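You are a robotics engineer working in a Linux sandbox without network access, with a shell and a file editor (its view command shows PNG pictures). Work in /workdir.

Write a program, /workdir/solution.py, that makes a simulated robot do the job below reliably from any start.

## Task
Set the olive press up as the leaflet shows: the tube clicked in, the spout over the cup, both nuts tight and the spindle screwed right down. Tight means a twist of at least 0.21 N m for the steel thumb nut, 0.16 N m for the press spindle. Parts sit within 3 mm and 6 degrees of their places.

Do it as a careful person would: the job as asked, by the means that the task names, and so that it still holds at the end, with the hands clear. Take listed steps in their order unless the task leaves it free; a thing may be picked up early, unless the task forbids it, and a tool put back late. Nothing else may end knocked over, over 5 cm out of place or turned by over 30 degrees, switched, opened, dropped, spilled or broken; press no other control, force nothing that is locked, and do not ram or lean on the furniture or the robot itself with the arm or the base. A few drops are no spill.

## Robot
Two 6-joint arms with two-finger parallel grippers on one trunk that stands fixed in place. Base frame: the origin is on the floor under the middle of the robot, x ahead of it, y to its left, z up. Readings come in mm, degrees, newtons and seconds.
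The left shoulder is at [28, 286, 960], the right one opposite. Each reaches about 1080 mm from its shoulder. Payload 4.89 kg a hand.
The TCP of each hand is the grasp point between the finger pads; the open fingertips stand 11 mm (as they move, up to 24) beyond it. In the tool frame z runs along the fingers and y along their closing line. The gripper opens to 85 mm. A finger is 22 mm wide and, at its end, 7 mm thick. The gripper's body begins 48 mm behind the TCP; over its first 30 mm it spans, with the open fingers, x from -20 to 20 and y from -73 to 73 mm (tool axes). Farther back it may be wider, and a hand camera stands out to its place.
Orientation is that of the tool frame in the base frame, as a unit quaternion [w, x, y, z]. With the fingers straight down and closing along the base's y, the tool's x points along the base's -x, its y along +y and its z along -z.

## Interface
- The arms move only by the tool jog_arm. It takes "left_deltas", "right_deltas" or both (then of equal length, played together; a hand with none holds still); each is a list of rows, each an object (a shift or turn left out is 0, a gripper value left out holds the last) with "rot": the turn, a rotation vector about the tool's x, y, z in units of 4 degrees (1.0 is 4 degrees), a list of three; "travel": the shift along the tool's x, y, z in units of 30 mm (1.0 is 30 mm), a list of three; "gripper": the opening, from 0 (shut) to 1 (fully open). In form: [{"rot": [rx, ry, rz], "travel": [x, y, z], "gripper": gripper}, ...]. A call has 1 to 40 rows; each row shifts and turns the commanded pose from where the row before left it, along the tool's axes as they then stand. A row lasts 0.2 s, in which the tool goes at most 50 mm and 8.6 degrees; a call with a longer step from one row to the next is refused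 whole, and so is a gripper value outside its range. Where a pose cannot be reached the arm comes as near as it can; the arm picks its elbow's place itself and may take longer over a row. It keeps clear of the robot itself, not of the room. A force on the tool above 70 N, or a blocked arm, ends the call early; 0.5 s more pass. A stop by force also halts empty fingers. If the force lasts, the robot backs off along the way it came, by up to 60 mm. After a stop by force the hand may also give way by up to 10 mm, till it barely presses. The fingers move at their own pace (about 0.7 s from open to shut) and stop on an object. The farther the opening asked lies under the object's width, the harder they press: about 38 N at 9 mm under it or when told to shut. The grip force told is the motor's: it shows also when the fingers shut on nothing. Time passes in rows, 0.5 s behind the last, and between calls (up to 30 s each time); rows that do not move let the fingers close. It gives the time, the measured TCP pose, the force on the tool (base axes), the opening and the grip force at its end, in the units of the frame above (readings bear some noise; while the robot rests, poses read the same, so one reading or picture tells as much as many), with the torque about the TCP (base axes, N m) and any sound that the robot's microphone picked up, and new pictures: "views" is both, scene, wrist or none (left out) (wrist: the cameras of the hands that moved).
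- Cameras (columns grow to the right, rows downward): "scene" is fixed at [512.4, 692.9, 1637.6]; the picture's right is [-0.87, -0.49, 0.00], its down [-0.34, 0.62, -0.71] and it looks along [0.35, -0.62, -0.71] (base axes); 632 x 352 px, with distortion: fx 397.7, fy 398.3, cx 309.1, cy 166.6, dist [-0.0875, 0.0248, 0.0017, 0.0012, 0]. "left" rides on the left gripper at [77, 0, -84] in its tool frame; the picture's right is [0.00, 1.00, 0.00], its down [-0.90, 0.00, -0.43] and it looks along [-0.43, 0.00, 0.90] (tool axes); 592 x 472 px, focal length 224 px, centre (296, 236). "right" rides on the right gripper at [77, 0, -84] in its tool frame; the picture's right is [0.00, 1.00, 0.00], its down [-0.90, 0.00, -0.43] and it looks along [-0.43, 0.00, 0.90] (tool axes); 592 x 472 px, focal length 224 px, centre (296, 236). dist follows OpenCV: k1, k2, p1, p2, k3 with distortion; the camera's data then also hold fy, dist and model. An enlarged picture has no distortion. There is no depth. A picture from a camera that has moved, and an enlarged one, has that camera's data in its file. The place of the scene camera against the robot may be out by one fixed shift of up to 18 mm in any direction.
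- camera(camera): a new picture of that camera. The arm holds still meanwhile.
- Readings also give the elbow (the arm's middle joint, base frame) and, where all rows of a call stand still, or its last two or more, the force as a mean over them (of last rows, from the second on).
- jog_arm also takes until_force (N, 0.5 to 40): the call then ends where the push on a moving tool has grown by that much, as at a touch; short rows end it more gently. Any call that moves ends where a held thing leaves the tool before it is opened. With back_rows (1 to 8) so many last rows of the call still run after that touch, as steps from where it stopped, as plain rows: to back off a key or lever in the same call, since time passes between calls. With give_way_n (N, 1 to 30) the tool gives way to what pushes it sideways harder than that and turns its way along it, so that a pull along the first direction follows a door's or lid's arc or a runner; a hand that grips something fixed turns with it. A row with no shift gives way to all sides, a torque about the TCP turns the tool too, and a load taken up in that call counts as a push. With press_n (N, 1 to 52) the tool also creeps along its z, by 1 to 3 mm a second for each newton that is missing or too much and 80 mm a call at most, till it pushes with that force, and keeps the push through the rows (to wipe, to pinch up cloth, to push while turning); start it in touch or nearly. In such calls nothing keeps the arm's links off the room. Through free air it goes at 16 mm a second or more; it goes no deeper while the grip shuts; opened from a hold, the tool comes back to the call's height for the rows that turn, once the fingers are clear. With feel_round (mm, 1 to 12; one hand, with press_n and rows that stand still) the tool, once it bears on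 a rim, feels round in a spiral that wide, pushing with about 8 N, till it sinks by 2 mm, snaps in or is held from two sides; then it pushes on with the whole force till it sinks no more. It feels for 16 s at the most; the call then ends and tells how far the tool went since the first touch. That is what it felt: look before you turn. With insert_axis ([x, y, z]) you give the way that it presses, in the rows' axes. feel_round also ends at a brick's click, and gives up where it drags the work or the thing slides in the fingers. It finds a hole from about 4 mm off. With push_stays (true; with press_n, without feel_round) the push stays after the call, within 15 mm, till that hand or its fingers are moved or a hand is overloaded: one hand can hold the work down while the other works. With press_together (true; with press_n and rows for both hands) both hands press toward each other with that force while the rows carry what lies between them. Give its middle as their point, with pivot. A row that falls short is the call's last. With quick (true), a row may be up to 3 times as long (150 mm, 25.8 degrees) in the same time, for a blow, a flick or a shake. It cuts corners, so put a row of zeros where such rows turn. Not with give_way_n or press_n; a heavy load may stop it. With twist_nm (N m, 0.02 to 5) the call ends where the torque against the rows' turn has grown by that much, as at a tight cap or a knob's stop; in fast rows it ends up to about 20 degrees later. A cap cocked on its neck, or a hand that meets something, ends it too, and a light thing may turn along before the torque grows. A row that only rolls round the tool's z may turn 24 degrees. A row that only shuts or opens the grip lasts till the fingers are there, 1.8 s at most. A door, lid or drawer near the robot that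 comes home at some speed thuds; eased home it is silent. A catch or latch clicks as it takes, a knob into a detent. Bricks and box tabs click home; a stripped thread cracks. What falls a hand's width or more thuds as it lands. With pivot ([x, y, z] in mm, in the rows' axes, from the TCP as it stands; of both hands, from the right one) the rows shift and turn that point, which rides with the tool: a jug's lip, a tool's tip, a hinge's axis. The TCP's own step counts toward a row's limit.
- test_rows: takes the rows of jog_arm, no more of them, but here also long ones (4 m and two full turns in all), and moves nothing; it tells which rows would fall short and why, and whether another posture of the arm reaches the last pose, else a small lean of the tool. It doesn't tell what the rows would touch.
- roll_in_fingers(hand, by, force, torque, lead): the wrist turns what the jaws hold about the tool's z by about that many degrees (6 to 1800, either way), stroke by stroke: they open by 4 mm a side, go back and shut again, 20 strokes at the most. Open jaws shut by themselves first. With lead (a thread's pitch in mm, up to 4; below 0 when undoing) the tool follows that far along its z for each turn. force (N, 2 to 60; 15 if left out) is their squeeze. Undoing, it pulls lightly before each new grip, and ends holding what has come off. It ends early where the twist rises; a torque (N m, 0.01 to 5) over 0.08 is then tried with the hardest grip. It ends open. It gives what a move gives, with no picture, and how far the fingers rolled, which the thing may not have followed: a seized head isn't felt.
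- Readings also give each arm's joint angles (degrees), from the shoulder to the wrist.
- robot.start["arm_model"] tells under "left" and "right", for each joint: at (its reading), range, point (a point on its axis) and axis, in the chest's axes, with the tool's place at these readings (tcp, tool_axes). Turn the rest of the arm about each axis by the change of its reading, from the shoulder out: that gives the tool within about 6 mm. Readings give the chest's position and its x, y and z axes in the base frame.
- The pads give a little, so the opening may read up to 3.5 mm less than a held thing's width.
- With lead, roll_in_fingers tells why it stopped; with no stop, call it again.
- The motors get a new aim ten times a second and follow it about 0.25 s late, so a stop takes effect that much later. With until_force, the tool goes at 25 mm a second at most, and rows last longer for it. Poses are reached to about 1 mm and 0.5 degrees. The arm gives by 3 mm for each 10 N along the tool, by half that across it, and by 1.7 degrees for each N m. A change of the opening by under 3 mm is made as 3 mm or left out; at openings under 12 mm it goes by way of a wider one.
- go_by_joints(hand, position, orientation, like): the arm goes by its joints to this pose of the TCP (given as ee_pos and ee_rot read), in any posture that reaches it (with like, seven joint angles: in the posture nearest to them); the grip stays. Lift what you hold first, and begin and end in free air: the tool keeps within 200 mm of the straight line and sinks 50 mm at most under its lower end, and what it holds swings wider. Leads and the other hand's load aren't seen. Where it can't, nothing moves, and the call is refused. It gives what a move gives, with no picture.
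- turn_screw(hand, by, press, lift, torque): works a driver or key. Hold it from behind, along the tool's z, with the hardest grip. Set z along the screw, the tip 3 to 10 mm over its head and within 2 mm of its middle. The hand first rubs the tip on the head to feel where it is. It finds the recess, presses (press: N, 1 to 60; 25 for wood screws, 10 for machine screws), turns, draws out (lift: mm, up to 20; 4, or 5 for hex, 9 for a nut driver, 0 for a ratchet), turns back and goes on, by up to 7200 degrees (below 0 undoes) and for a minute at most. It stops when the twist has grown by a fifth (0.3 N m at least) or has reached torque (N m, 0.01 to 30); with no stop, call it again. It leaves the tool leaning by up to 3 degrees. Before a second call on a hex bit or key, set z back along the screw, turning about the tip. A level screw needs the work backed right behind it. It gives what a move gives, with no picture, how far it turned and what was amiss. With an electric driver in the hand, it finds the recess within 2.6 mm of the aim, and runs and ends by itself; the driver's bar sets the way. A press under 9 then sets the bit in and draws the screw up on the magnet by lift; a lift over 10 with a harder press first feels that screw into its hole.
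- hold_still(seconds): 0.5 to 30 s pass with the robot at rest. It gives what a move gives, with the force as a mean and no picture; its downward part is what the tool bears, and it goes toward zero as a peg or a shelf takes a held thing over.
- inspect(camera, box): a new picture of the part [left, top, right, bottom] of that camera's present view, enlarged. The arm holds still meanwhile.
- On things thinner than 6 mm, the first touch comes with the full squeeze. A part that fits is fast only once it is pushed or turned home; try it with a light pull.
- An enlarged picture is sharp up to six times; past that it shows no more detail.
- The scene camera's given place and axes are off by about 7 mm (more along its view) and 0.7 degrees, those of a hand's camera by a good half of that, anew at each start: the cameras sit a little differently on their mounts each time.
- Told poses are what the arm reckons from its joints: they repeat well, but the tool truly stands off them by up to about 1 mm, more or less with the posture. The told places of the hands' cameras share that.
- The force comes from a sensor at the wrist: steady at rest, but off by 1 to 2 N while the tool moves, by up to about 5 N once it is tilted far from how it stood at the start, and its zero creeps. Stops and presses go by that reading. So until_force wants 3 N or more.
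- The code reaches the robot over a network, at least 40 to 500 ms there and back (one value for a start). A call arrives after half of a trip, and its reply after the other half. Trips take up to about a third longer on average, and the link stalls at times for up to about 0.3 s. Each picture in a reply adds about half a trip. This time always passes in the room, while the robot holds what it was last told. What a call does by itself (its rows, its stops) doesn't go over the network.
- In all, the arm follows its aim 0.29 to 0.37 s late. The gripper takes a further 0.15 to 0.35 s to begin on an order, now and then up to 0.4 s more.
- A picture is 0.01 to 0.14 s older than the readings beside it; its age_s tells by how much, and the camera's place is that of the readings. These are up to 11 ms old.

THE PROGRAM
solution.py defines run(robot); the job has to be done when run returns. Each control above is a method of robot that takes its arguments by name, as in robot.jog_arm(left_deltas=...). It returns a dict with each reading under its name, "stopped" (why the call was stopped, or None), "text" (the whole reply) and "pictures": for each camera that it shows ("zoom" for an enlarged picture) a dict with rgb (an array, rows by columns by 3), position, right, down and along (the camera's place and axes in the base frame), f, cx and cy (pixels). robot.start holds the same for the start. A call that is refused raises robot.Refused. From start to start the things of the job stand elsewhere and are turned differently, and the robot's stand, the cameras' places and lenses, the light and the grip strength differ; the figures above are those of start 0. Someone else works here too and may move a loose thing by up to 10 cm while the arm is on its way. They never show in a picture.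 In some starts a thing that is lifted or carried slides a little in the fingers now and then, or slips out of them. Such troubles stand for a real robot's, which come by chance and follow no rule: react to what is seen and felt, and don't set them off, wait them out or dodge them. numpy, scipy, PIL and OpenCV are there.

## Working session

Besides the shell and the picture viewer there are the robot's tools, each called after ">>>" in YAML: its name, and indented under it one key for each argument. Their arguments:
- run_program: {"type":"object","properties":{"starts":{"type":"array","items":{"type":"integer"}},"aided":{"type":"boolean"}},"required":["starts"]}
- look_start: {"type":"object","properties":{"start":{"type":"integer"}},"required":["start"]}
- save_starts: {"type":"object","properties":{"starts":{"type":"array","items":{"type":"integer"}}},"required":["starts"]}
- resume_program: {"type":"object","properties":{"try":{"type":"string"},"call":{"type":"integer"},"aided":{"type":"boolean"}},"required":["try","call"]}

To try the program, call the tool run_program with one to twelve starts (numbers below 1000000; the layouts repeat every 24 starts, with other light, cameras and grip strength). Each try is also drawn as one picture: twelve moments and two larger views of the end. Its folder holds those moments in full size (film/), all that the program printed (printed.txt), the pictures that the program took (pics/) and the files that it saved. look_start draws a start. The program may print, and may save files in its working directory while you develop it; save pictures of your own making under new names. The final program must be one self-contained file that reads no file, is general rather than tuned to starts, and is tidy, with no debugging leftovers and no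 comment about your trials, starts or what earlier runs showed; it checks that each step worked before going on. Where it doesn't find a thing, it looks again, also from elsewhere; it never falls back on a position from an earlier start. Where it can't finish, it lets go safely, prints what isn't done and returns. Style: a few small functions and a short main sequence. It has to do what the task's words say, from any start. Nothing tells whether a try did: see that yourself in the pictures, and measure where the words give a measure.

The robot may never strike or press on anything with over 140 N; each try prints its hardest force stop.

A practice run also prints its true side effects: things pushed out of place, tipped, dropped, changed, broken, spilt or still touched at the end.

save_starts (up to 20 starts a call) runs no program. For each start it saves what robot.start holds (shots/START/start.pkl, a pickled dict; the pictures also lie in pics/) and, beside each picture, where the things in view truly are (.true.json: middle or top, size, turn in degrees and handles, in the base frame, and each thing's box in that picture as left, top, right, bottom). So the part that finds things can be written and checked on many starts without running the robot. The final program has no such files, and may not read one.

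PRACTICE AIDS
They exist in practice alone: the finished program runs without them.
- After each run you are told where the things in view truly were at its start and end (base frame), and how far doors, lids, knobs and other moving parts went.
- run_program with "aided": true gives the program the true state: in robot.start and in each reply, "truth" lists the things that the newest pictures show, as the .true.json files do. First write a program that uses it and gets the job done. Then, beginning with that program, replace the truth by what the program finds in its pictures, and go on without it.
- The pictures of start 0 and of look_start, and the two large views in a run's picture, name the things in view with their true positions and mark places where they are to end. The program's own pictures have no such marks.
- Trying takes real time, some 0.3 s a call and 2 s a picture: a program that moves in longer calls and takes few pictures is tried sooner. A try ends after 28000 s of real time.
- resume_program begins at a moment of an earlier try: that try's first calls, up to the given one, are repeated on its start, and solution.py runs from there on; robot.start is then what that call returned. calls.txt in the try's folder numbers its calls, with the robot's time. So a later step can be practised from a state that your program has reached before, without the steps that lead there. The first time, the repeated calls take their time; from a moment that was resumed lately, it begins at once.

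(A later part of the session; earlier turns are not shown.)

```bash
cd /workdir && cat mk.sh && wc -l src/* dev/* && cat src/00_head.py src/10_pose.py src/20_kin.py src/30_pic.py
```

```text
#!/bin/bash
cd /workdir; cat src/*.py "$@" > solution.py; python3 -m py_compile solution.py
       19 src/00_head.py
       57 src/10_pose.py
       77 src/20_kin.py
       37 src/30_pic.py
       82 src/32_fit.py
       55 src/34_shapes.py
      159 src/40_arm.py
       42 src/50_parts.py
      121 src/60_bench.py
       98 dev/base.py
       36 dev/c1.py
       13 dev/c2.py
        1 dev/cal0.pkl
        0 dev/cal18.pkl
        0 dev/cal21.pkl
    22128 dev/cal_0_left.pkl
    19995 dev/cal_0_right.pkl
    18646 dev/cal_18_left.pkl
    24967 dev/cal_18_right.pkl
    19428 dev/cal_21_left.pkl
    20838 dev/cal_21_right.pkl
    42126 dev/calpics0.pkl
       40 dev/e1.py
       17 dev/g1.py
       65 dev/harness.py
       16 dev/lib.py
       38 dev/mock.py
       13 dev/mont.py
       26 dev/s1.py
       18 dev/t1.py
       18 dev/t2.py
       30 dev/t3.py
   169206 total
"""Sets up the olive press in the order of its leaflet.

Lengths are in mm, angles in degrees, and poses are 4x4 matrices in the robot's base frame.
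"""
import dataclasses
import itertools
import math

import cv2
import numpy as np
from scipy.ndimage import gaussian_filter1d
from scipy.optimize import least_squares
from scipy.spatial.transform import Rotation


class Trouble(Exception):
    """A step did not work out."""


# ---------------------------------------------------------------- poses

def shift(x=0.0, y=0.0, z=0.0):
    pose = np.eye(4)
    pose[:3, 3] = x, y, z
    return pose


def spin(axis, angle):
    """A turn about the 'x', 'y' or 'z' axis."""
    i, j = {'x': (1, 2), 'y': (2, 0), 'z': (0, 1)}[axis]
    c, s = math.cos(math.radians(angle)), math.sin(math.radians(angle))
    pose = np.eye(4)
    pose[i, i], pose[i, j], pose[j, i], pose[j, j] = c, -s, s, c
    return pose


def nudge(six):
    """The pose made of a shift and a rotation vector."""
    pose = shift(*six[:3])
    pose[:3, :3] = Rotation.from_rotvec(six[3:], degrees=True).as_matrix()
    return pose


def between(a, b):
    """The shift and rotation vector from pose a to pose b, in a's axes."""
    step = inverse(a) @ b
    return np.r_[step[:3, 3], Rotation.from_matrix(step[:3, :3]).as_rotvec(degrees=True)]


def inverse(pose):
    back = np.eye(4)
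    back[:3, :3] = pose[:3, :3].T
    return back @ shift(*-pose[:3, 3])


def carry(pose, points):
    return np.asarray(points, float) @ pose[:3, :3].T + pose[:3, 3]


def norm(vectors):
    return np.linalg.norm(vectors, axis=-1)


def unit(vectors):
    return vectors / np.maximum(norm(vectors), 1e-9)[..., None]


def bearing(vector):
    return math.degrees(math.atan2(vector[1], vector[0]))


def pointing(azimuth=0, tilt=0, roll=0):
    """The tool's attitude: fingers down, tilted to point towards an azimuth, rolled about itself."""
    return spin('z', azimuth) @ spin('y', 180 - tilt) @ spin('z', roll)


# ---------------------------------------------------------------- the arms' build

SHOULDER = np.array([60.0, -420.0, 960.0])      # of the right arm; the left one is its mirror image
UPPER_ARM, FOREARM, WRIST_SIDE, WRIST_NECK, HAND = 425.0, 392.0, 134.0, 100.0, 242.0
JOINT_LOW = np.array([-100, -60, 12, -60, -160, -170])
JOINT_HIGH = np.array([100, 105, 155, 265, 160, 170])
MIRROR = {'right': np.eye(4), 'left': np.diag([1.0, -1.0, 1.0, 1.0])}


def forward(side, joints):
    """The tool's pose, and the places of the elbow and the three wrist joints."""
    elbow = shift(*SHOULDER) @ spin('z', joints[0]) @ spin('y', joints[1]) @ shift(z=UPPER_ARM)
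    first = elbow @ spin('y', joints[2]) @ shift(z=FOREARM)
    second = first @ shift(y=WRIST_SIDE) @ spin('y', -joints[3])
    third = second @ shift(x=WRIST_NECK) @ spin('x', 90 - joints[4])
    tool = third @ spin('z', -joints[5]) @ pointing() @ shift(z=HAND)
    links = carry(MIRROR[side], [link[:3, 3] for link in (elbow, first, second, third)])
    return MIRROR[side] @ tool @ MIRROR[side], links


def backward(side, tool, flipped=False):
    """The joint angles for a pose of the tool, or None where the arm cannot take it."""
    tool = MIRROR[side] @ tool @ MIRROR[side]
    wrist = tool[:3, 3] - HAND * tool[:3, 2] - SHOULDER
    if norm(wrist[:2]) < 2 * WRIST_SIDE:
        return None
    pan = bearing(wrist) - math.degrees(math.asin(WRIST_SIDE / norm(wrist[:2])))
    turns = (spin('z', -pan) @ tool @ pointing())[:3, :3]
    sign = -1 if flipped else 1
    pitch = bearing(sign * turns[[2, 0], 2])
    swing = bearing([-turns[1, 2], sign * norm(turns[1, :2])])
    roll = -bearing(sign * turns[1, [1, 0]])
    x, _, z = carry(spin('z', -pan), wrist) - WRIST_NECK * spin('y', pitch)[:3, 0]
    cosine = (x * x + z * z - UPPER_ARM ** 2 - FOREARM ** 2) / (2 * UPPER_ARM * FOREARM)
    if abs(cosine) > 1:
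        return None
    bend = math.acos(cosine)
    lift = bearing([z, x]) - bearing([UPPER_ARM + FOREARM * cosine, FOREARM * math.sin(bend)])
    bend = math.degrees(bend)
    joints = np.array([pan, lift, bend, (lift + bend - pitch + 76) % 360 - 76, swing, roll])
    inside = np.all(joints > JOINT_LOW) and np.all(joints < JOINT_HIGH) and abs(joints[4]) > 20
    return joints if inside else None


def tip_length(opening):
    """How far the fingertips stand beyond the TCP."""
    return 24 - 13.4 * (opening / 85) ** 2.8


def hand_balls(opening):
    """Balls (x, y, z, radius) in the tool's axes that cover the gripper and its camera."""
    tip, half = tip_length(opening), opening / 2
    finger = [(x, half + y, tip - back, r) for x in (-7, 7) for y, back, r in ((3.5, 4, 4), (7, 14, 7), (7, 30, 8))]
    finger += [(0, half + 19, tip - 48, 15), (0, half / 2 + 37, -55, 15), (0, 58, -80, 15), (0, 20, -80, 24)]
    body = [(82, 0, -100, 21), (-42, 0, -102, 24), (0, 0, -125, 42), (0, 0, -165, 42), (0, 0, -205, 45)]
    return np.vstack([finger, np.multiply(finger, (1, -1, 1, 1)), body])


def arm_balls(side, joints, opening, load=()):
    """Balls in the base frame that cover the forearm, the wrist, the hand and its load."""
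    tool, links = forward(side, joints)
    hand = np.vstack([hand_balls(opening), *load])
    limbs = np.vstack([np.linspace(links[0], links[1], 6), np.linspace(links[1], links[3], 3)[1:], links[2]])
    return np.vstack([np.c_[carry(tool, hand[:, :3]), hand[:, 3]], np.c_[limbs, np.full(len(limbs), 58)]])


def clearance(balls, blocks):
    """The least gap between balls and upright blocks (x, y, yaw, half length, half width, rounding, top)."""
    x, y, yaw, length, width, rounding, top = np.array(blocks, float).T
    dx, dy = balls[:, :1] - x, balls[:, 1:2] - y
    c, s = np.cos(np.radians(yaw)), np.sin(np.radians(yaw))
    beside = np.hypot(np.maximum(abs(c * dx + s * dy) - length, 0), np.maximum(abs(c * dy - s * dx) - width, 0))
    beside, above = beside - rounding, balls[:, 2:3] - top
    gap = np.where((beside > 0) & (above > 0), np.hypot(beside, above), np.maximum(beside, above))
    return np.min(gap - balls[:, 3:])


# ---------------------------------------------------------------- pictures

class Picture:
    """A picture with its camera, and the balls that may hide things in it."""

    def __init__(self, shot, correction, hiders):
        self.rgb = shot['rgb'].astype(np.float32)
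        self.told = np.eye(4)
        self.told[:3] = np.column_stack([shot[key] for key in ('right', 'down', 'along', 'position')])
        self.camera = self.told @ correction
        self.f, self.centre = shot['f'], np.array([shot['cx'], shot['cy']]) - 0.5
        self.hiders = hiders

    def project(self, points):
        local = carry(inverse(self.camera), points)
        return self.centre + self.f * local[..., :2] / np.maximum(local[..., 2:], 1)

    def pixel_size(self, points):
        return carry(inverse(self.camera), points)[..., 2] / self.f

    def sample(self, pixels, image=None):
        x, y = np.moveaxis(pixels.astype(np.float32), -1, 0)
        return cv2.remap(self.rgb if image is None else image, x, y, cv2.INTER_LINEAR, borderMode=cv2.BORDER_REPLICATE)

    def shows(self, points):
        """Which of the points lie in the picture and are not hidden."""
        pixels = self.project(points)
        seen = np.all((pixels > 3) & (pixels < np.array(self.rgb.shape[1::-1]) - 4), axis=-1)
        rays = points - self.camera[:3, 3]
        lengths = norm(rays)
        for ball in self.hiders:
            offset = ball[:3] - self.camera[:3, 3]
            along = np.clip(rays @ offset / lengths, 0, lengths)
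            seen &= offset @ offset - along * (2 * (rays @ offset) / lengths - along) > ball[3] ** 2
        return seen
```

```bash
cd /workdir && cat src/32_fit.py src/34_shapes.py src/40_arm.py
```

```text
# ---------------------------------------------------------------- fitting outlines to pictures
# An outline is an array of rows (point, tangent, tint). The tint is how the colour on the left of
# the edge differs from that on its right, as the camera sees it; with ANY, every contrast counts.

ANY, LIGHT, DARK = (0, 0, 0), (0.3, 0.5, 0.8), (-0.58, -0.58, -0.58)
RED, BLUE, STEEL = (0.6, -0.8, 0), (-0.8, -0.4, 0.4), (-0.3, 0.1, 0.95)


def circle(radius, z, tint=ANY, x=0, y=0, count=48):
    angles = np.arange(count) * 2 * np.pi / count
    c, s, zero = np.cos(angles), np.sin(angles), np.zeros(count)
    return np.c_[x + radius * c, y + radius * s, zero + z, -s, c, zero, np.tile(tint, (count, 1))]


def segment(start, end, tint=ANY, count=12):
    points = np.linspace(start, end, 2 * count + 1)[1::2]
    return np.c_[points, np.tile([*unit(np.subtract(end, start)), *tint], (count, 1))]


def flanks(eye, radius, low, high, tint=ANY, count=12):
    """The two lines at which an upright cylinder's side turns out of sight."""
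    spread = math.degrees(math.acos(min(1, radius / norm(eye[:2]))))
    right, left = (radius * spin('z', bearing(eye) + angle)[:2, 0] for angle in (spread, -spread))
    return np.vstack([segment((*right, low), (*right, high), tint, count), segment((*left, high), (*left, low), tint, count)])


def facing(ring, eye, sign=1):
    """The part of a circle about the z axis that is on the eye's side (or, with -1, away from it)."""
    return ring[sign * np.sum(ring[:, :2] * (eye[:2] - ring[:, :2]), axis=1) > 0]


def find_edges(picture, outline, pose, reach):
    """For each point of an outline in view: the point, the edge found near it, its normal and its contrast."""
    edges = outline(carry(inverse(pose), picture.camera[:3, 3]))
    edges = edges[picture.shows(carry(pose, edges[:, :3]))]
    if not len(edges):
        return np.empty((0, 3)), np.empty((0, 2)), np.empty((0, 2)), np.empty(0)
    points = carry(pose, edges[:, :3])
    pixels, size = picture.project(points), picture.pixel_size(points)
    along = unit(picture.project(carry(pose, edges[:, :3] + 0.1 * edges[:, 3:6])) - pixels)
    inward = along[:, ::-1] * (1, -1)
    width = np.maximum(reach / size, 1.5)[:, None]
    offsets = np.arange(-math.ceil(1.5 * width.max()) - 3, math.ceil(1.5 * width.max()) + 3.1, 0.5)
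    lines = pixels[:, None] + offsets[:, None] * inward[:, None]
    colours = sum(picture.sample(lines + step * along[:, None]) for step in (-1.5, 0, 1.5)) / 3
    slope = gaussian_filter1d(colours, 2, axis=1, order=1) / np.sqrt(colours.mean(axis=(1, 2), keepdims=True) + 20)
    tints = edges[:, None, 6:]
    response = np.where(norm(tints) > 0, np.maximum(np.sum(slope * tints, axis=2), 0), 0.7 * norm(slope))
    peaks = (response >= np.roll(response, 1, axis=1)) & (response > np.roll(response, -1, axis=1))
    scores = (response * peaks * np.exp(-(offsets / width) ** 2))[:, 1:-1]
    best, row = scores.argmax(axis=1) + 1, np.arange(len(edges))
    before, top, after = (response[row, best + i] for i in (-1, 0, 1))
    found = offsets[best] + 0.25 * (after - before) / np.maximum(2 * top - before - after, 1e-6)
    return edges[:, :3], pixels + found[:, None] * inward, inward * size[:, None], top * (scores.max(axis=1) > 0)


def fit(outline, pictures, place, stiffness, reaches):
    """Finds the parameters for which an outline, at place(parameters, picture), lies on the pictures' edges.

    Each parameter is drawn towards zero with its stiffness. Also gives the share of points that match.
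    """
    def misses(parameters):
        return np.concatenate([
            np.sum((picture.project(carry(place(parameters, picture), points)) - found) * normals, axis=1)
            for picture, (points, found, normals, _) in zip(pictures, matches)])

    def cost(parameters):
        miss = misses(parameters)
        return np.r_[weights * miss / (1 + (3 * miss / reach) ** 2) ** 0.45, stiffness * parameters]

    parameters, stiffness = np.zeros(len(stiffness)), np.array(stiffness)
    for reach in reaches:
        matches = [find_edges(picture, outline, place(parameters, picture), reach) for picture in pictures]
        contrast = np.concatenate([match[3] for match in matches])
        if len(contrast) < 12:
            return parameters, 0.0
        weights = np.minimum(contrast / 0.3, 1)
        parameters = least_squares(cost, parameters, max_nfev=15).x
    tolerance = np.maximum(0.6, np.concatenate([norm(match[2]) for match in matches]))
    return parameters, float(np.mean((abs(misses(parameters)) < tolerance) & (contrast > 0.08)))


# ---------------------------------------------------------------- the press and its parts
# The press's frame lies on the floor under its middle, with the cup's ring towards -x. A part's frame
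# lies in the middle of its underside as it is to be fitted, with z up; the pan's spout is towards -x.

TABLE, BOARD, BED, SHOULDERS, STUD_TOPS = 740.0, 754.0, 810.0, 904.0, 940.0
POSTS, RING_X = (-105.0, 105.0), -117.0


def press_outline(eye):
    return np.vstack([circle(80, BED, (0.7, 0, 0.7), count=96),
                      circle(28.3, BOARD + 4, LIGHT, RING_X), circle(24.3, BOARD + 4, DARK, RING_X),
                      *(circle(5, BOARD + 1, LIGHT, -145, y, 16) for y in (-120, 120)),
                      *(circle(9, SHOULDERS, LIGHT, 0, y, 16) for y in POSTS)])


def cup_outline(eye):
    return np.vstack([circle(27, 46), circle(24, 46)])


def pan_outline(eye):
    rim = np.vstack([circle(75, 24, STEEL, count=90), circle(72, 24, count=90)])
    walls = [segment((-104, y, 16), (-78, y, 16), count=8) for y in (-10.5, -7.5, 7.5, 10.5)]
    return np.vstack([rim[(rim[:, 0] > 0) | (abs(rim[:, 1]) > 12)], *walls, circle(4, 19, count=12)])


def tube_outline(eye):
    return np.vstack([flanks(eye, 11, 0, 52), facing(circle(11, 0), eye), facing(circle(6.5, 62), eye, -1), circle(11, 53, count=16)])


def disc_outline(eye):
    return np.vstack([circle(60, 4), circle(13, 4, count=24)])


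def mat_outline(eye):
    return np.vstack([circle(60, 5), circle(14, 5, count=24)])


def block_outline(eye):
    return np.vstack([circle(58, 12), circle(22, 36, count=32), facing(circle(58, 0), eye)])


def beam_outline(eye):
    corners = [(-20, -125, 24), (20, -125, 24), (20, 125, 24), (-20, 125, 24)]
    sides = [segment(a, b, count=int(norm(np.subtract(a, b)) / 6)) for a, b in zip(corners, corners[1:] + corners[:1])]
    return np.vstack([*sides, circle(7, 24, DARK, count=20), *(circle(4.5, 24, DARK, 0, y, 16) for y in POSTS)])


def nut_outline(eye):
    return np.vstack([circle(14.5, 17, STEEL), circle(4, 17, DARK, count=24)])


def spindle_outline(eye):
    return np.vstack([flanks(eye, 7, 0, 50), circle(27.5, 71), circle(22, 71), facing(circle(27.5, 55), eye)])


# ---------------------------------------------------------------- moving an arm

ROW_TRAVEL, ROW_TURN = 30.0, 4.0                # the units of a row
REST = np.array([-12.0, -8, 98, 100, 90, 0])
FLIP_POSTURES = {False: np.array([-11.0, -11, 130, 179, 81, -5]), True: np.array([-10.0, 3, 91, -26, -81, -5])}


class Arm:
    """One arm with its gripper and camera; blocks maps names to the things that it must not hit."""

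    def __init__(self, robot, side, blocks):
        self.robot, self.side, self.blocks = robot, side, blocks
        self.other, self.load, self.correction = None, [], np.eye(4)
        self.read(robot.start)
        self.aim = self.pose
        self.full_view = Picture(robot.start['pictures'][side], self.correction, [])
        self.mount = inverse(self.pose) @ self.full_view.told

    def read(self, reply):
        value = lambda name: np.array(reply[f'{self.side}_{name}'], float)
        self.pose = shift(*value('ee_pos'))
        self.pose[:3, :3] = Rotation.from_quat(np.roll(value('ee_rot'), -1)).as_matrix()
        self.joints = np.delete(value('joint angles'), 2)
        self.force, self.moment, self.opening = value('force'), value('moment'), float(value('opening'))
        self.reply = reply

    def balls(self, joints=None):
        return arm_balls(self.side, self.joints if joints is None else joints, self.opening, self.load)

    def rows(self, poses, step, turn):
        """Rows that lead the commanded pose through the poses."""
        rows = []
        for goal in poses:
            whole = between(self.aim, goal)
            count = max(1, math.ceil(max(norm(whole[:3]) / step, norm(whole[3:]) / turn)))
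            stations = [self.aim @ nudge(whole * i / count) for i in range(count + 1)]
            for six in map(between, stations, stations[1:]):
                rows.append({'travel': list(six[:3] / ROW_TRAVEL), 'rot': list(six[3:] / ROW_TURN)})
            self.aim = goal
        return rows

    def jog(self, rows, **options):
        """Plays rows; returns why they were stopped, or None."""
        for first in range(0, len(rows), 40):
            self.read(self.robot.jog_arm(**{self.side + '_deltas': rows[first:first + 40]}, **options))
            if self.reply['stopped'] or 'press_n' in options:
                self.aim = self.pose
            if self.reply['stopped']:
                break
        return self.reply['stopped']

    def follow(self, *poses, step=30, turn=7, **options):
        return self.jog(self.rows(poses, step, turn), **options)

    def move(self, *poses, step=30):
        stopped = self.follow(*poses, step=step)
        if stopped or norm(between(self.pose, poses[-1])[:3]) > 15:
            self.aim = self.pose
            raise Trouble(f'the {self.side} arm did not get through ({stopped})')

    def settle(self, goal, within=0.45):
        """Moves to a pose and takes up what the arm's dead band leaves."""
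        self.move(goal)
        for _ in range(4):
            miss = between(self.pose, goal)
            if norm(miss[:3]) < within and norm(miss[3:]) < within:
                break
            self.aim = self.aim @ nudge(-0.7 * miss)
            self.move(shift(z=2.5) @ goal, shift(z=2.5) @ goal, goal, goal)

    def grip(self, opening):
        self.jog([{'gripper': float(np.clip(opening / 85, 0, 1))}])

    def feel(self):
        """The force on the tool at rest."""
        self.jog([{}] * 3)
        return self.force

    def route(self, goal):
        """Joint angles along a free way to the goal, raised at its ends as far as needed."""
        blocks, other = sum(self.blocks.values(), []), self.other.balls()

        def gap(joints):
            balls = self.balls(joints)
            apart = norm(balls[:, None, :3] - other[:, :3]) - balls[:, 3:] - other[:, 3]
            return min(clearance(balls, blocks), apart.min())

        margin = min(20, gap(self.joints) - 2, gap(goal) - 2)
        up = np.array([0, -1, 0, -1, 0, 0])
        for first, last in sorted(itertools.product((0, 7, 15, 25, 40), repeat=2), key=sum):
            corners = [self.joints, self.joints + first * up, goal + last * up, goal]
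            way = [joints for a, b in zip(corners, corners[1:]) for joints in self.leg(a, b)]
            if all(gap(joints) > margin for joints in way):
                return way
        raise Trouble(f'no free way for the {self.side} arm')

    def leg(self, start, end):
        """Joint angles from start to end, at most a row apart."""
        poses = [forward(self.side, joints)[0] for joints in np.linspace(start, end, 9)]
        steps = np.array(list(map(between, poses, poses[1:])))
        count = 8 * max(norm(steps[:, :3]).max() / 38, norm(steps[:, 3:]).max() / 7.5)
        return np.linspace(start, end, math.ceil(count) + 1)[1:]

    def travel(self, goal):
        """Goes to these joint angles through free air, turning the wrist over if need be."""
        flipped = bool(goal[4] < 0)
        if flipped != (self.joints[4] < 0):
            self.travel(FLIP_POSTURES[not flipped])
            pose = forward(self.side, FLIP_POSTURES[flipped])[0]
            self.read(self.robot.go_by_joints(
                hand=self.side, position=list(pose[:3, 3]), like=list(np.insert(FLIP_POSTURES[flipped], 2, 0)),
                orientation=list(np.roll(Rotation.from_matrix(pose[:3, :3]).as_quat(), 1))))
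        if norm(between(self.aim, self.pose)[:3]) > 1.2 or norm(between(self.aim, self.pose)[3:]) > 0.7:
            self.aim = self.pose
        way = [forward(self.side, joints)[0] for joints in self.route(goal)]
        if way:
            self.move(*way, step=45)

    def go(self, pose, flipped=False):
        goal = backward(self.side, pose, flipped)
        if goal is None:
            raise Trouble(f'out of reach of the {self.side} arm')
        self.travel(goal)

    def ease(self, poses, flipped=False, opening=85, ignore=None):
        """How well the arm can take all these poses: more with room about it and away from its limits."""
        blocks = [block for name, group in self.blocks.items() if name not in (ignore, 'table') for block in group]
        marks = []
        for pose in poses:
            joints = backward(self.side, pose, flipped)
            if joints is None:
                return -math.inf
            balls = arm_balls(self.side, joints, opening)
            gap = clearance(balls, blocks)
            if min(gap, clearance(balls, self.blocks['table'])) < 0:
                return -math.inf
            marks.append(12 * math.log(min(gap, 30) + 1) + min(joints[2], 45) / 3
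                         - abs(joints[5]) / 25 - (abs(abs(joints[4]) - 90) / 25) ** 2)
        return min(marks)

    def viewpoint(self, target, distance, attitude):
        """The tool's pose from which its camera sees a target clear of the fingers."""
        sight = self.mount[:3, 3] + distance * unit(np.array([-0.17, 0, 1]))
        return shift(*target) @ attitude @ shift(*-sight)

    def snap(self, target, radius):
        """An enlarged picture of the ball about a target."""
        view = self.full_view
        view.camera = self.pose @ self.mount @ self.correction
        corners = view.project(target + radius * np.vstack([np.eye(3), -np.eye(3)]) @ view.camera[:3, :3].T)
        size = np.array(view.rgb.shape[1::-1])
        low = np.clip(corners[[0, 1, 3, 4]].min(axis=0), 0, size - 30)
        high = np.clip(corners[[0, 1, 3, 4]].max(axis=0), low + 30, size)
        reply = self.robot.inspect(camera=self.side, box=[int(v) for v in (*low, *high)])
        own = hand_balls(self.opening)[:-5]
        hiders = np.vstack([np.c_[carry(self.pose, own[:, :3]), own[:, 3]], self.other.balls()])
        return Picture(reply['pictures']['zoom'], self.correction, hiders)
```

```bash
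cd /workdir && cat src/50_parts.py src/60_bench.py dev/harness.py dev/t3.py dev/lib.py dev/mock.py
```

```text
def ring_of_balls(radius, z, size, count):
    return np.c_[circle(radius, z, count=count)[:, :3], np.full(count, size)]


def grasp(fingertips, width, azimuth=0, tilt=0, roll=0):
    """The tool's pose in a part's frame, with the shut fingers ending at the given point."""
    return shift(*fingertips) @ pointing(azimuth, tilt, roll) @ shift(z=-tip_length(width))


@dataclasses.dataclass
class Part:
    name: str
    outline: object
    balls: np.ndarray       # cover it
    width: float            # between the fingers
    opening: float          # of the fingers on their way to it
    grasps: list            # (cost, pose of the tool in the part's frame)
    symmetry: int           # the turn about its z that leaves it as it was, or a small step if any turn does
    drop: float             # how far it goes straight down into its place

    def spins(self):
        return [spin('z', angle) for angle in range(0, 360, self.symmetry)]

    def blocks(self, pose):
        return [(x, y, 0, 0, 0, r, z + r) for (x, y, z), r in zip(carry(pose, self.balls[:, :3]), self.balls[:, 3])]

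    def bounds(self, pose):
        """The middle and the radius of a ball about it."""
        middle = (self.balls[:, :3].min(axis=0) + self.balls[:, :3].max(axis=0)) / 2
        return carry(pose, middle), np.max(norm(self.balls[:, :3] - middle) + self.balls[:, 3])


CUP = Part('cup', cup_outline, np.array([(0, 0, 20, 28)]), 54, 78,
           [(tilt / 5, grasp((0, 0, 26), 54, 0, tilt)) for tilt in (0, 12, 25)], 15, 45)
PAN = Part('pan', pan_outline, np.vstack([ring_of_balls(64, 12, 13, 16), [(-92, 0, 10, 14)]]), 3, 26,
           [(abs(tilt) / 4, spin('z', 180 - angle) @ grasp((73.5, 0, 7 + abs(tilt) / 6), 3, 90, tilt, roll))
            for angle in (40, 50, 60) for tilt in (0, -20, 20) for roll in (0, 180)], 360, 35)
TUBE = Part('tube', tube_outline, np.array([(0, 0, z, 12) for z in (11, 31, 51)]), 22, 50,
            [(0, grasp((9 - 11 * math.cos(math.radians(tilt)), 0, 42), 22, 0, tilt, roll))
             for tilt, roll in ((45, 0), (55, 0), (62, 180), (70, 180))], 15, 35)


# ---------------------------------------------------------------- looking

ON_A_LEVEL = (0.01, 0.01, 20, 20, 20, 0.05)     # stiffnesses: a part that rests, in the base's axes
IN_THE_JAWS = (0.15, 0.6, 0.15, 1.5, 0.3, 1.5)  # a part that is held, in the tool's axes


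def refine(outline, pictures, guess, axes, stiffness, reaches):
    """Moves a guessed pose, along and about the given axes, until the outline lies on the pictures' edges."""
    rest = inverse(axes) @ guess
    change, share = fit(outline, pictures, lambda six, _: axes @ nudge(six) @ rest, stiffness, reaches)
    return axes @ nudge(change) @ rest, share


def look_at(arm, part, guess, reaches=(6, 4, 2, 1, 1)):
    """The pose of a part that rests near the guess, and the share of its outline that was seen."""
    middle, radius = part.bounds(guess)
    return refine(part.outline, [arm.snap(middle, radius + 15)], guess, shift(*middle), ON_A_LEVEL, reaches)


def calibrate(arm, press):
    """Sees the press from several sides, which gives both its pose and how the camera sits on the hand."""
    inwards, target = 1 if arm.side == 'right' else -1, carry(press, (-40, 0, 800))
    pictures = []
    for distance, azimuth, tilt, roll in ((330, 20, 30, -85), (430, 35, 28, 0), (300, 20, 45, 0), (350, 15, 33, 130)):
        arm.go(arm.viewpoint(target, distance, pointing(inwards * azimuth, tilt, inwards * roll)))
        arm.feel()
        pictures.append(arm.snap(target, 175))

    def place(values, picture):
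        return picture.camera @ inverse(picture.told @ nudge(values[3:])) @ press @ shift(*values[:2]) @ spin('z', values[2])

    values, share = fit(press_outline, pictures, place, [0, 0, 0] + [0.02] * 6, (12, 8, 5, 3, 2, 1.5, 1, 1))
    log('calibrate', arm.side, values, share)
    if share < 0.55:
        raise Trouble('the press was not seen clearly')
    arm.correction, arm.press = nudge(values[3:]), press @ shift(*values[:2]) @ spin('z', values[2])


def press_blocks(press):
    def block(x, y, *size):
        return (*carry(press, (x, y, 0))[:2], bearing(press[:, 0]), *size)

    return [block(-40, 0, 120, 135, 0, BOARD), block(0, 0, 20, 125, 0, 800), block(0, 0, 0, 0, 80, BED),
            *(block(0, y, 0, 0, 9, SHOULDERS) for y in POSTS), *(block(0, y, 0, 0, 4, STUD_TOPS) for y in POSTS)]


# ---------------------------------------------------------------- taking and placing

BACK = shift(z=-70)                             # from a grasp to the pose before it


def plan_grasp(arm, part, here, seat, flipped=False):
    """The best way to take a part from here to its seat: (ease, turn here, grasp, turn at the seat)."""
    def best(pose, way):
        return max(((arm.ease(way(pose @ turn @ hold), flipped, opening, part.name), turn) for turn in part.spins()),
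                   key=lambda option: option[0])

    plans = []
    for cost, hold in part.grasps:
        opening = part.opening
        taking, turn = best(here, lambda tool: (tool, tool @ BACK, shift(z=35) @ tool))
        opening = part.width + 14
        placing, final_turn = best(seat, lambda tool: (tool, tool @ BACK, shift(z=part.drop) @ tool))
        plans.append((taking + placing - cost, turn, hold, final_turn))
    return max(plans, key=lambda plan: plan[0])


def take(arm, part, here, hold, squeeze=12):
    """Grips the part and lifts it; the arm then knows it as its load."""
    tool = here @ hold
    arm.move(tool @ shift(z=-22))
    arm.settle(tool @ shift(z=-16))
    if arm.follow(tool, step=5, until_force=6):
        arm.move(tool @ BACK)
        raise Trouble(f'the fingers met something over the {part.name}')
    arm.grip(part.width - squeeze)
    log('grip', part.name, arm.opening, arm.reply[arm.side + '_grasp_force'], arm.feel(), arm.moment)
    arm.blocks.pop(part.name, None)
    arm.held = inverse(arm.pose) @ here
    arm.load = [np.c_[carry(arm.held, part.balls[:, :3]), part.balls[:, 3]]]
    arm.move(shift(z=35) @ tool, step=12)
    log('lifted', arm.opening, arm.feel(), arm.moment)


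def check_hold(arm, part, observer=None):
    """Measures how the part sits in the fingers."""
    guess = arm.pose @ arm.held
    middle, radius = part.bounds(guess)
    pictures = [arm.snap(middle, radius + 10)]
    found, share = refine(part.outline, pictures, guess, arm.pose @ shift(z=15), IN_THE_JAWS, (5, 3, 2, 1, 0.6))
    log('hold', part.name, between(arm.pose @ shift(z=15), found @ inverse(guess) @ arm.pose @ shift(z=15)), share)
    arm.held = inverse(arm.pose) @ found


def lower(arm, goal, force=4, start=6, beyond=4):
    """Goes straight down to a touch near the goal; returns how far above the goal that was."""
    arm.settle(shift(z=start) @ goal)
    arm.follow(shift(z=-beyond) @ goal, step=1.5, until_force=force)
    log('lower', arm.pose[:3, 3] - goal[:3, 3], arm.force, arm.moment, arm.reply['stopped'] is not None)
    return arm.pose[2, 3] - goal[2, 3]


def release(arm, part):
    arm.grip(part.width + 14)
    arm.load = []
    arm.move(arm.aim @ BACK, step=15)


def fetch(arm, part, here, seat):
    ease, turn, hold, final_turn = plan_grasp(arm, part, here, seat)
    log('plan', part.name, ease, backward(arm.side, here @ turn @ hold), backward(arm.side, seat @ final_turn @ hold))
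    arm.go(here @ turn @ hold @ BACK)
    arm.grip(part.opening)
    here, share = look_at(arm, part, here @ turn)
    log('seen', here[:3, 3], share)
    take(arm, part, here, hold)
    arm.go(shift(z=part.drop) @ seat @ final_turn @ hold)
    check_hold(arm, part)
    return seat @ final_turn @ inverse(arm.held)


import pickle, os, time
np.set_printoptions(suppress=True, precision=2, linewidth=200)
_LOG = open('log.txt', 'w')
_ST = dict(calls=0, clock=0, n=0, truth=None)
def log(*a):
    _LOG.write(f"[{_ST['calls']} {_ST['clock']:.0f}s] " + ' '.join(f'{x:.2f}' if isinstance(x, float) else str(x) for x in a) + '\n'); _LOG.flush()
class Wrap:
    def __init__(s, robot): s._r = robot; s.start = robot.start; s.Refused = robot.Refused
    def __getattr__(s, k):
        f = getattr(s._r, k)
        def g(**kw):
            _ST['calls'] += 1
            r = f(**kw)
            _ST['clock'] = r.get('clock', _ST['clock'])
            if r.get('truth'): _ST['truth'] = r['truth']
            for l in r.get('text', '').split('\n'):
                if l and not l.startswith(('clock', 'left', 'right', 'chest')) and k != 'inspect' and 'as much as was asked' not in l: log('   TEXT', l[:230])
            return r
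        return g
def _slim(p):
    d = dict(vars(p)); d['rgb'] = d['rgb'].astype(np.uint8); return d
_refine = refine
def refine(outline, pictures, guess, axes, stiffness, reaches):
    pose, share = _refine(outline, pictures, guess, axes, stiffness, reaches)
    _ST['n'] += 1
    ims = []
    for pic in pictures:
        im = np.ascontiguousarray(pic.rgb[..., ::-1].astype(np.uint8))
        e = outline(carry(inverse(pose), pic.camera[:3, 3])); X = carry(pose, e[:, :3])
        for u, k in zip(pic.project(X), pic.shows(X)):
            cv2.circle(im, tuple(int(round(a * 8)) for a in np.clip(u, -999, 9999)), 10, (0, 255, 0) if k else (255, 0, 255), -1, cv2.LINE_AA, 3)
        cv2.putText(im, f"{_ST['calls']} {outline.__name__} {share:.2f}", (4, 20), 0, 0.7, (0, 255, 255), 2)
        ims.append(im)
    name = f"fit{_ST['calls']:04d}_{_ST['n']:03d}_{outline.__name__.split('_')[0]}"
    cv2.imwrite(name + '.jpg', np.hstack(ims))
    pickle.dump(([_slim(p) for p in pictures], guess, axes, stiffness, reaches, pose, share), open(name + '.pkl', 'wb'))
    return pose, share
_KEYS = ('load', 'correction', 'aim', 'mount', 'press', 'held', 'pose', 'joints', 'opening')
def save_state(name, L, R, extra=None):
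    log('STATE', name)
    pickle.dump(dict(calls=_ST['calls'], blocks=L.blocks, extra=extra, arms=[{k: getattr(A, k) for k in _KEYS if hasattr(A, k)} for A in (L, R)]), open(f'state_{name}.pkl', 'wb'))
def load_state(robot, path, start):
    st = pickle.load(open(path, 'rb'))
    robot.start = pickle.load(open(f'/workdir/shots/{start}/start.pkl', 'rb'))
    L, R = Arm(robot, 'left', st['blocks']), Arm(robot, 'right', st['blocks']); L.other, R.other = R, L
    for A, d in zip((L, R), st['arms']): A.__dict__.update(d)
    _ST['calls'] = st['calls']
    return L, R, st['extra']
def truth_poses(start):
    import json, glob
    seen = {}
    for f in glob.glob(f'/workdir/shots/{start}/pics/*.true.json'):
        for t in json.load(open(f))['things']: seen[(t['name'], tuple(t['centre']))] = t
    out = {}
    for (n, c), t in sorted(seen.items()):
        n = n if n == 'spindle block' else n.split()[-1]
        T = shift(*c) @ spin('z', t['yaw'])
        T = dict(pan=T @ spin('z', 90) @ shift(14.5, 0, -12), beam=T @ spin('z', 90) @ shift(z=-12), tube=T @ spin('y', 90) @ shift(z=-31),
                 spindle=T @ spin('y', t['tilt']) @ shift(z=-36.5), mat=T @ spin('z', 90) @ spin('y', 90), disc=T @ spin('z', 90) @ spin('y', 90)).get(n, T @ shift(z=740 - c[2]))
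        out.setdefault(n, []).append(T)
    return out
def new_cell(robot):
    blocks = {'table': [(950, 0, 0, 400, 900, 0, 740)], 'leaflet': [(1250, 0, 0, 140, 450, 0, 1010)]}
    L, R = Arm(robot, 'left', blocks), Arm(robot, 'right', blocks); L.other, R.other = R, L
    return L, R
def run(robot):
    robot = Wrap(robot)
    L, R = new_cell(robot); tp = truth_poses(0)
    press = shift(870, -50, 0)
    L.blocks['press'] = press_blocks(press)
    L.blocks['rack'] = [(899, -350, -106, 125, 60, 0, 868)]
    for part in (CUP, PAN, TUBE): L.blocks[part.name] = part.blocks(tp[part.name][0])
    R.travel(REST)
    for A in (R, L):
        calibrate(A, press); A.travel(REST)
    save_state('cal', L, R)
    for part, seat in ((CUP, shift(RING_X, 0, BOARD)), (PAN, shift(0, 0, BED)), (TUBE, shift(0, 0, BED + 3))):
        seat = L.press @ seat
        goal = fetch(L, part, tp[part.name][0], seat)
        save_state('over_' + part.name, L, R, goal)
        if part is TUBE:
            lower(L, goal, start=20)
            for f in (10, 10, 10, 10, 10):
                L.follow(shift(z=-12) @ L.aim, step=1.5, until_force=f); log('push', L.pose[:3, 3] - goal[:3, 3], L.force, L.moment)
                if L.force[2] > 48: break
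            check_hold(L, part)
            L.move(shift(z=(L.force[2] - 3) * 0.2) @ L.aim)
        else:
            lower(L, goal, start=12)
        release(L, part)
        found, share = look_at(L, part, seat); log('placed', between(seat, found), share)
        L.blocks[part.name] = part.blocks(seat)
        save_state(part.name, L, R)
    L.go(L.viewpoint(carry(press, (0, 0, 850)), 330, pointing(-45, 35)))
    L.snap(carry(press, (-30, 0, 830)), 120)
import glob,pickle,sys,json
sys.path.insert(0,'/workdir/dev')
from mont import mont
exec(''.join(open(f).read() for f in sorted(glob.glob('/workdir/src/*.py'))))
np.set_printoptions(suppress=True,precision=2,linewidth=170)
def P(d):
    p=Picture.__new__(Picture); p.__dict__.update(d); p.rgb=p.rgb.astype(np.float32); return p
def draw(pic,outline,pose,scale=1,im=None,col=(0,255,0),crop=False):
    if im is None: im=cv2.resize(pic.rgb[...,::-1].astype(np.uint8),None,fx=scale,fy=scale,interpolation=cv2.INTER_CUBIC)
    e=outline(carry(inverse(pose),pic.camera[:3,3])); X=carry(pose,e[:,:3]); s=pic.shows(X)
    U=(pic.project(X)+0.5)*scale-0.5
    for u,k in zip(U,s):
        cv2.circle(im,tuple(int(round(a*8)) for a in np.clip(u,-999,9999)),8,col if k else (255,0,255),-1,cv2.LINE_AA,3)
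    if crop:
        a=np.maximum(U.min(0)-crop,0).astype(int); b=(U.max(0)+crop).astype(int); im=im[a[1]:b[1],a[0]:b[0]]
    return im
"""kinematic mock: python3 dev/mock.py START"""
import sys,pickle,runpy,os,numpy as np
from scipy.spatial.transform import Rotation as Rot
S=runpy.run_path('/workdir/solution.py')
class Mock:
    class Refused(Exception): pass
    def __init__(s,n):
        s.start=pickle.load(open(f'/workdir/shots/{n}/start.pkl','rb')); s.T={}; s.q={}; s.g={}; s.t=0; s.calls=0; s.pics=0
        for h in('left','right'):
            s.q[h]=np.delete(s.start[h+'_joint angles'],2); s.T[h]=S['forward'](h,s.q[h])[0]; s.g[h]=85.
    def reply(s):
        r=dict(stopped=None,text='',clock=s.t); s.calls+=1
        for h in s.T:
            r.update({h+'_ee_pos':s.T[h][:3,3],h+'_ee_rot':np.roll(Rot.from_matrix(s.T[h][:3,:3]).as_quat(),1),h+'_joint angles':np.insert(s.q[h],2,0),h+'_force':[0,0,0],h+'_moment':[0,0,0],h+'_opening':s.g[h],h+'_grasp_force':0})
        return r
    def jog_arm(s,left_deltas=None,right_deltas=None,**k):
        for h,rows in(('left',left_deltas),('right',right_deltas)):
            for r in rows or []:
                t=np.array(r.get('travel',[0,0,0]))*30; w=np.array(r.get('rot',[0,0,0]))*4
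                m=3 if k.get('quick') else 1
                assert np.linalg.norm(t)<=50*m and np.linalg.norm(w)<=8.6*m and len(rows)<=40,(t,w)
                s.T[h]=s.T[h]@S['nudge'](np.r_[t,w]); s.t+=.2
                q=S['backward'](h,s.T[h],s.q[h][4]<0)
                if q is None: print('mock: unreachable',h,s.T[h][:3,3].round(),s.q[h].round())
                else: s.q[h]=q
                if 'gripper' in r: s.g[h]=85*r['gripper']
        s.t+=.7
        return s.reply()
    def go_by_joints(s,hand,position,orientation,like):
        s.q[hand]=np.delete(like,2); s.T[hand]=S['forward'](hand,s.q[hand])[0]; return s.reply()
    def hold_still(s,seconds): return s.reply()
    def inspect(s,camera,box):
        assert 0<=box[0]<box[2]<=592 and 0<=box[1]<box[3]<=472,box
        s.pics+=1
        return dict(pictures=dict(zoom=s.start['pictures'][camera]))
if __name__=='__main__':
    os.makedirs('/tmp/mock',exist_ok=True); os.chdir('/tmp/mock')
    m=Mock(int(sys.argv[1])); S['run'](m); print('mock time',round(m.t),'calls',m.calls,'pics',m.pics)
```

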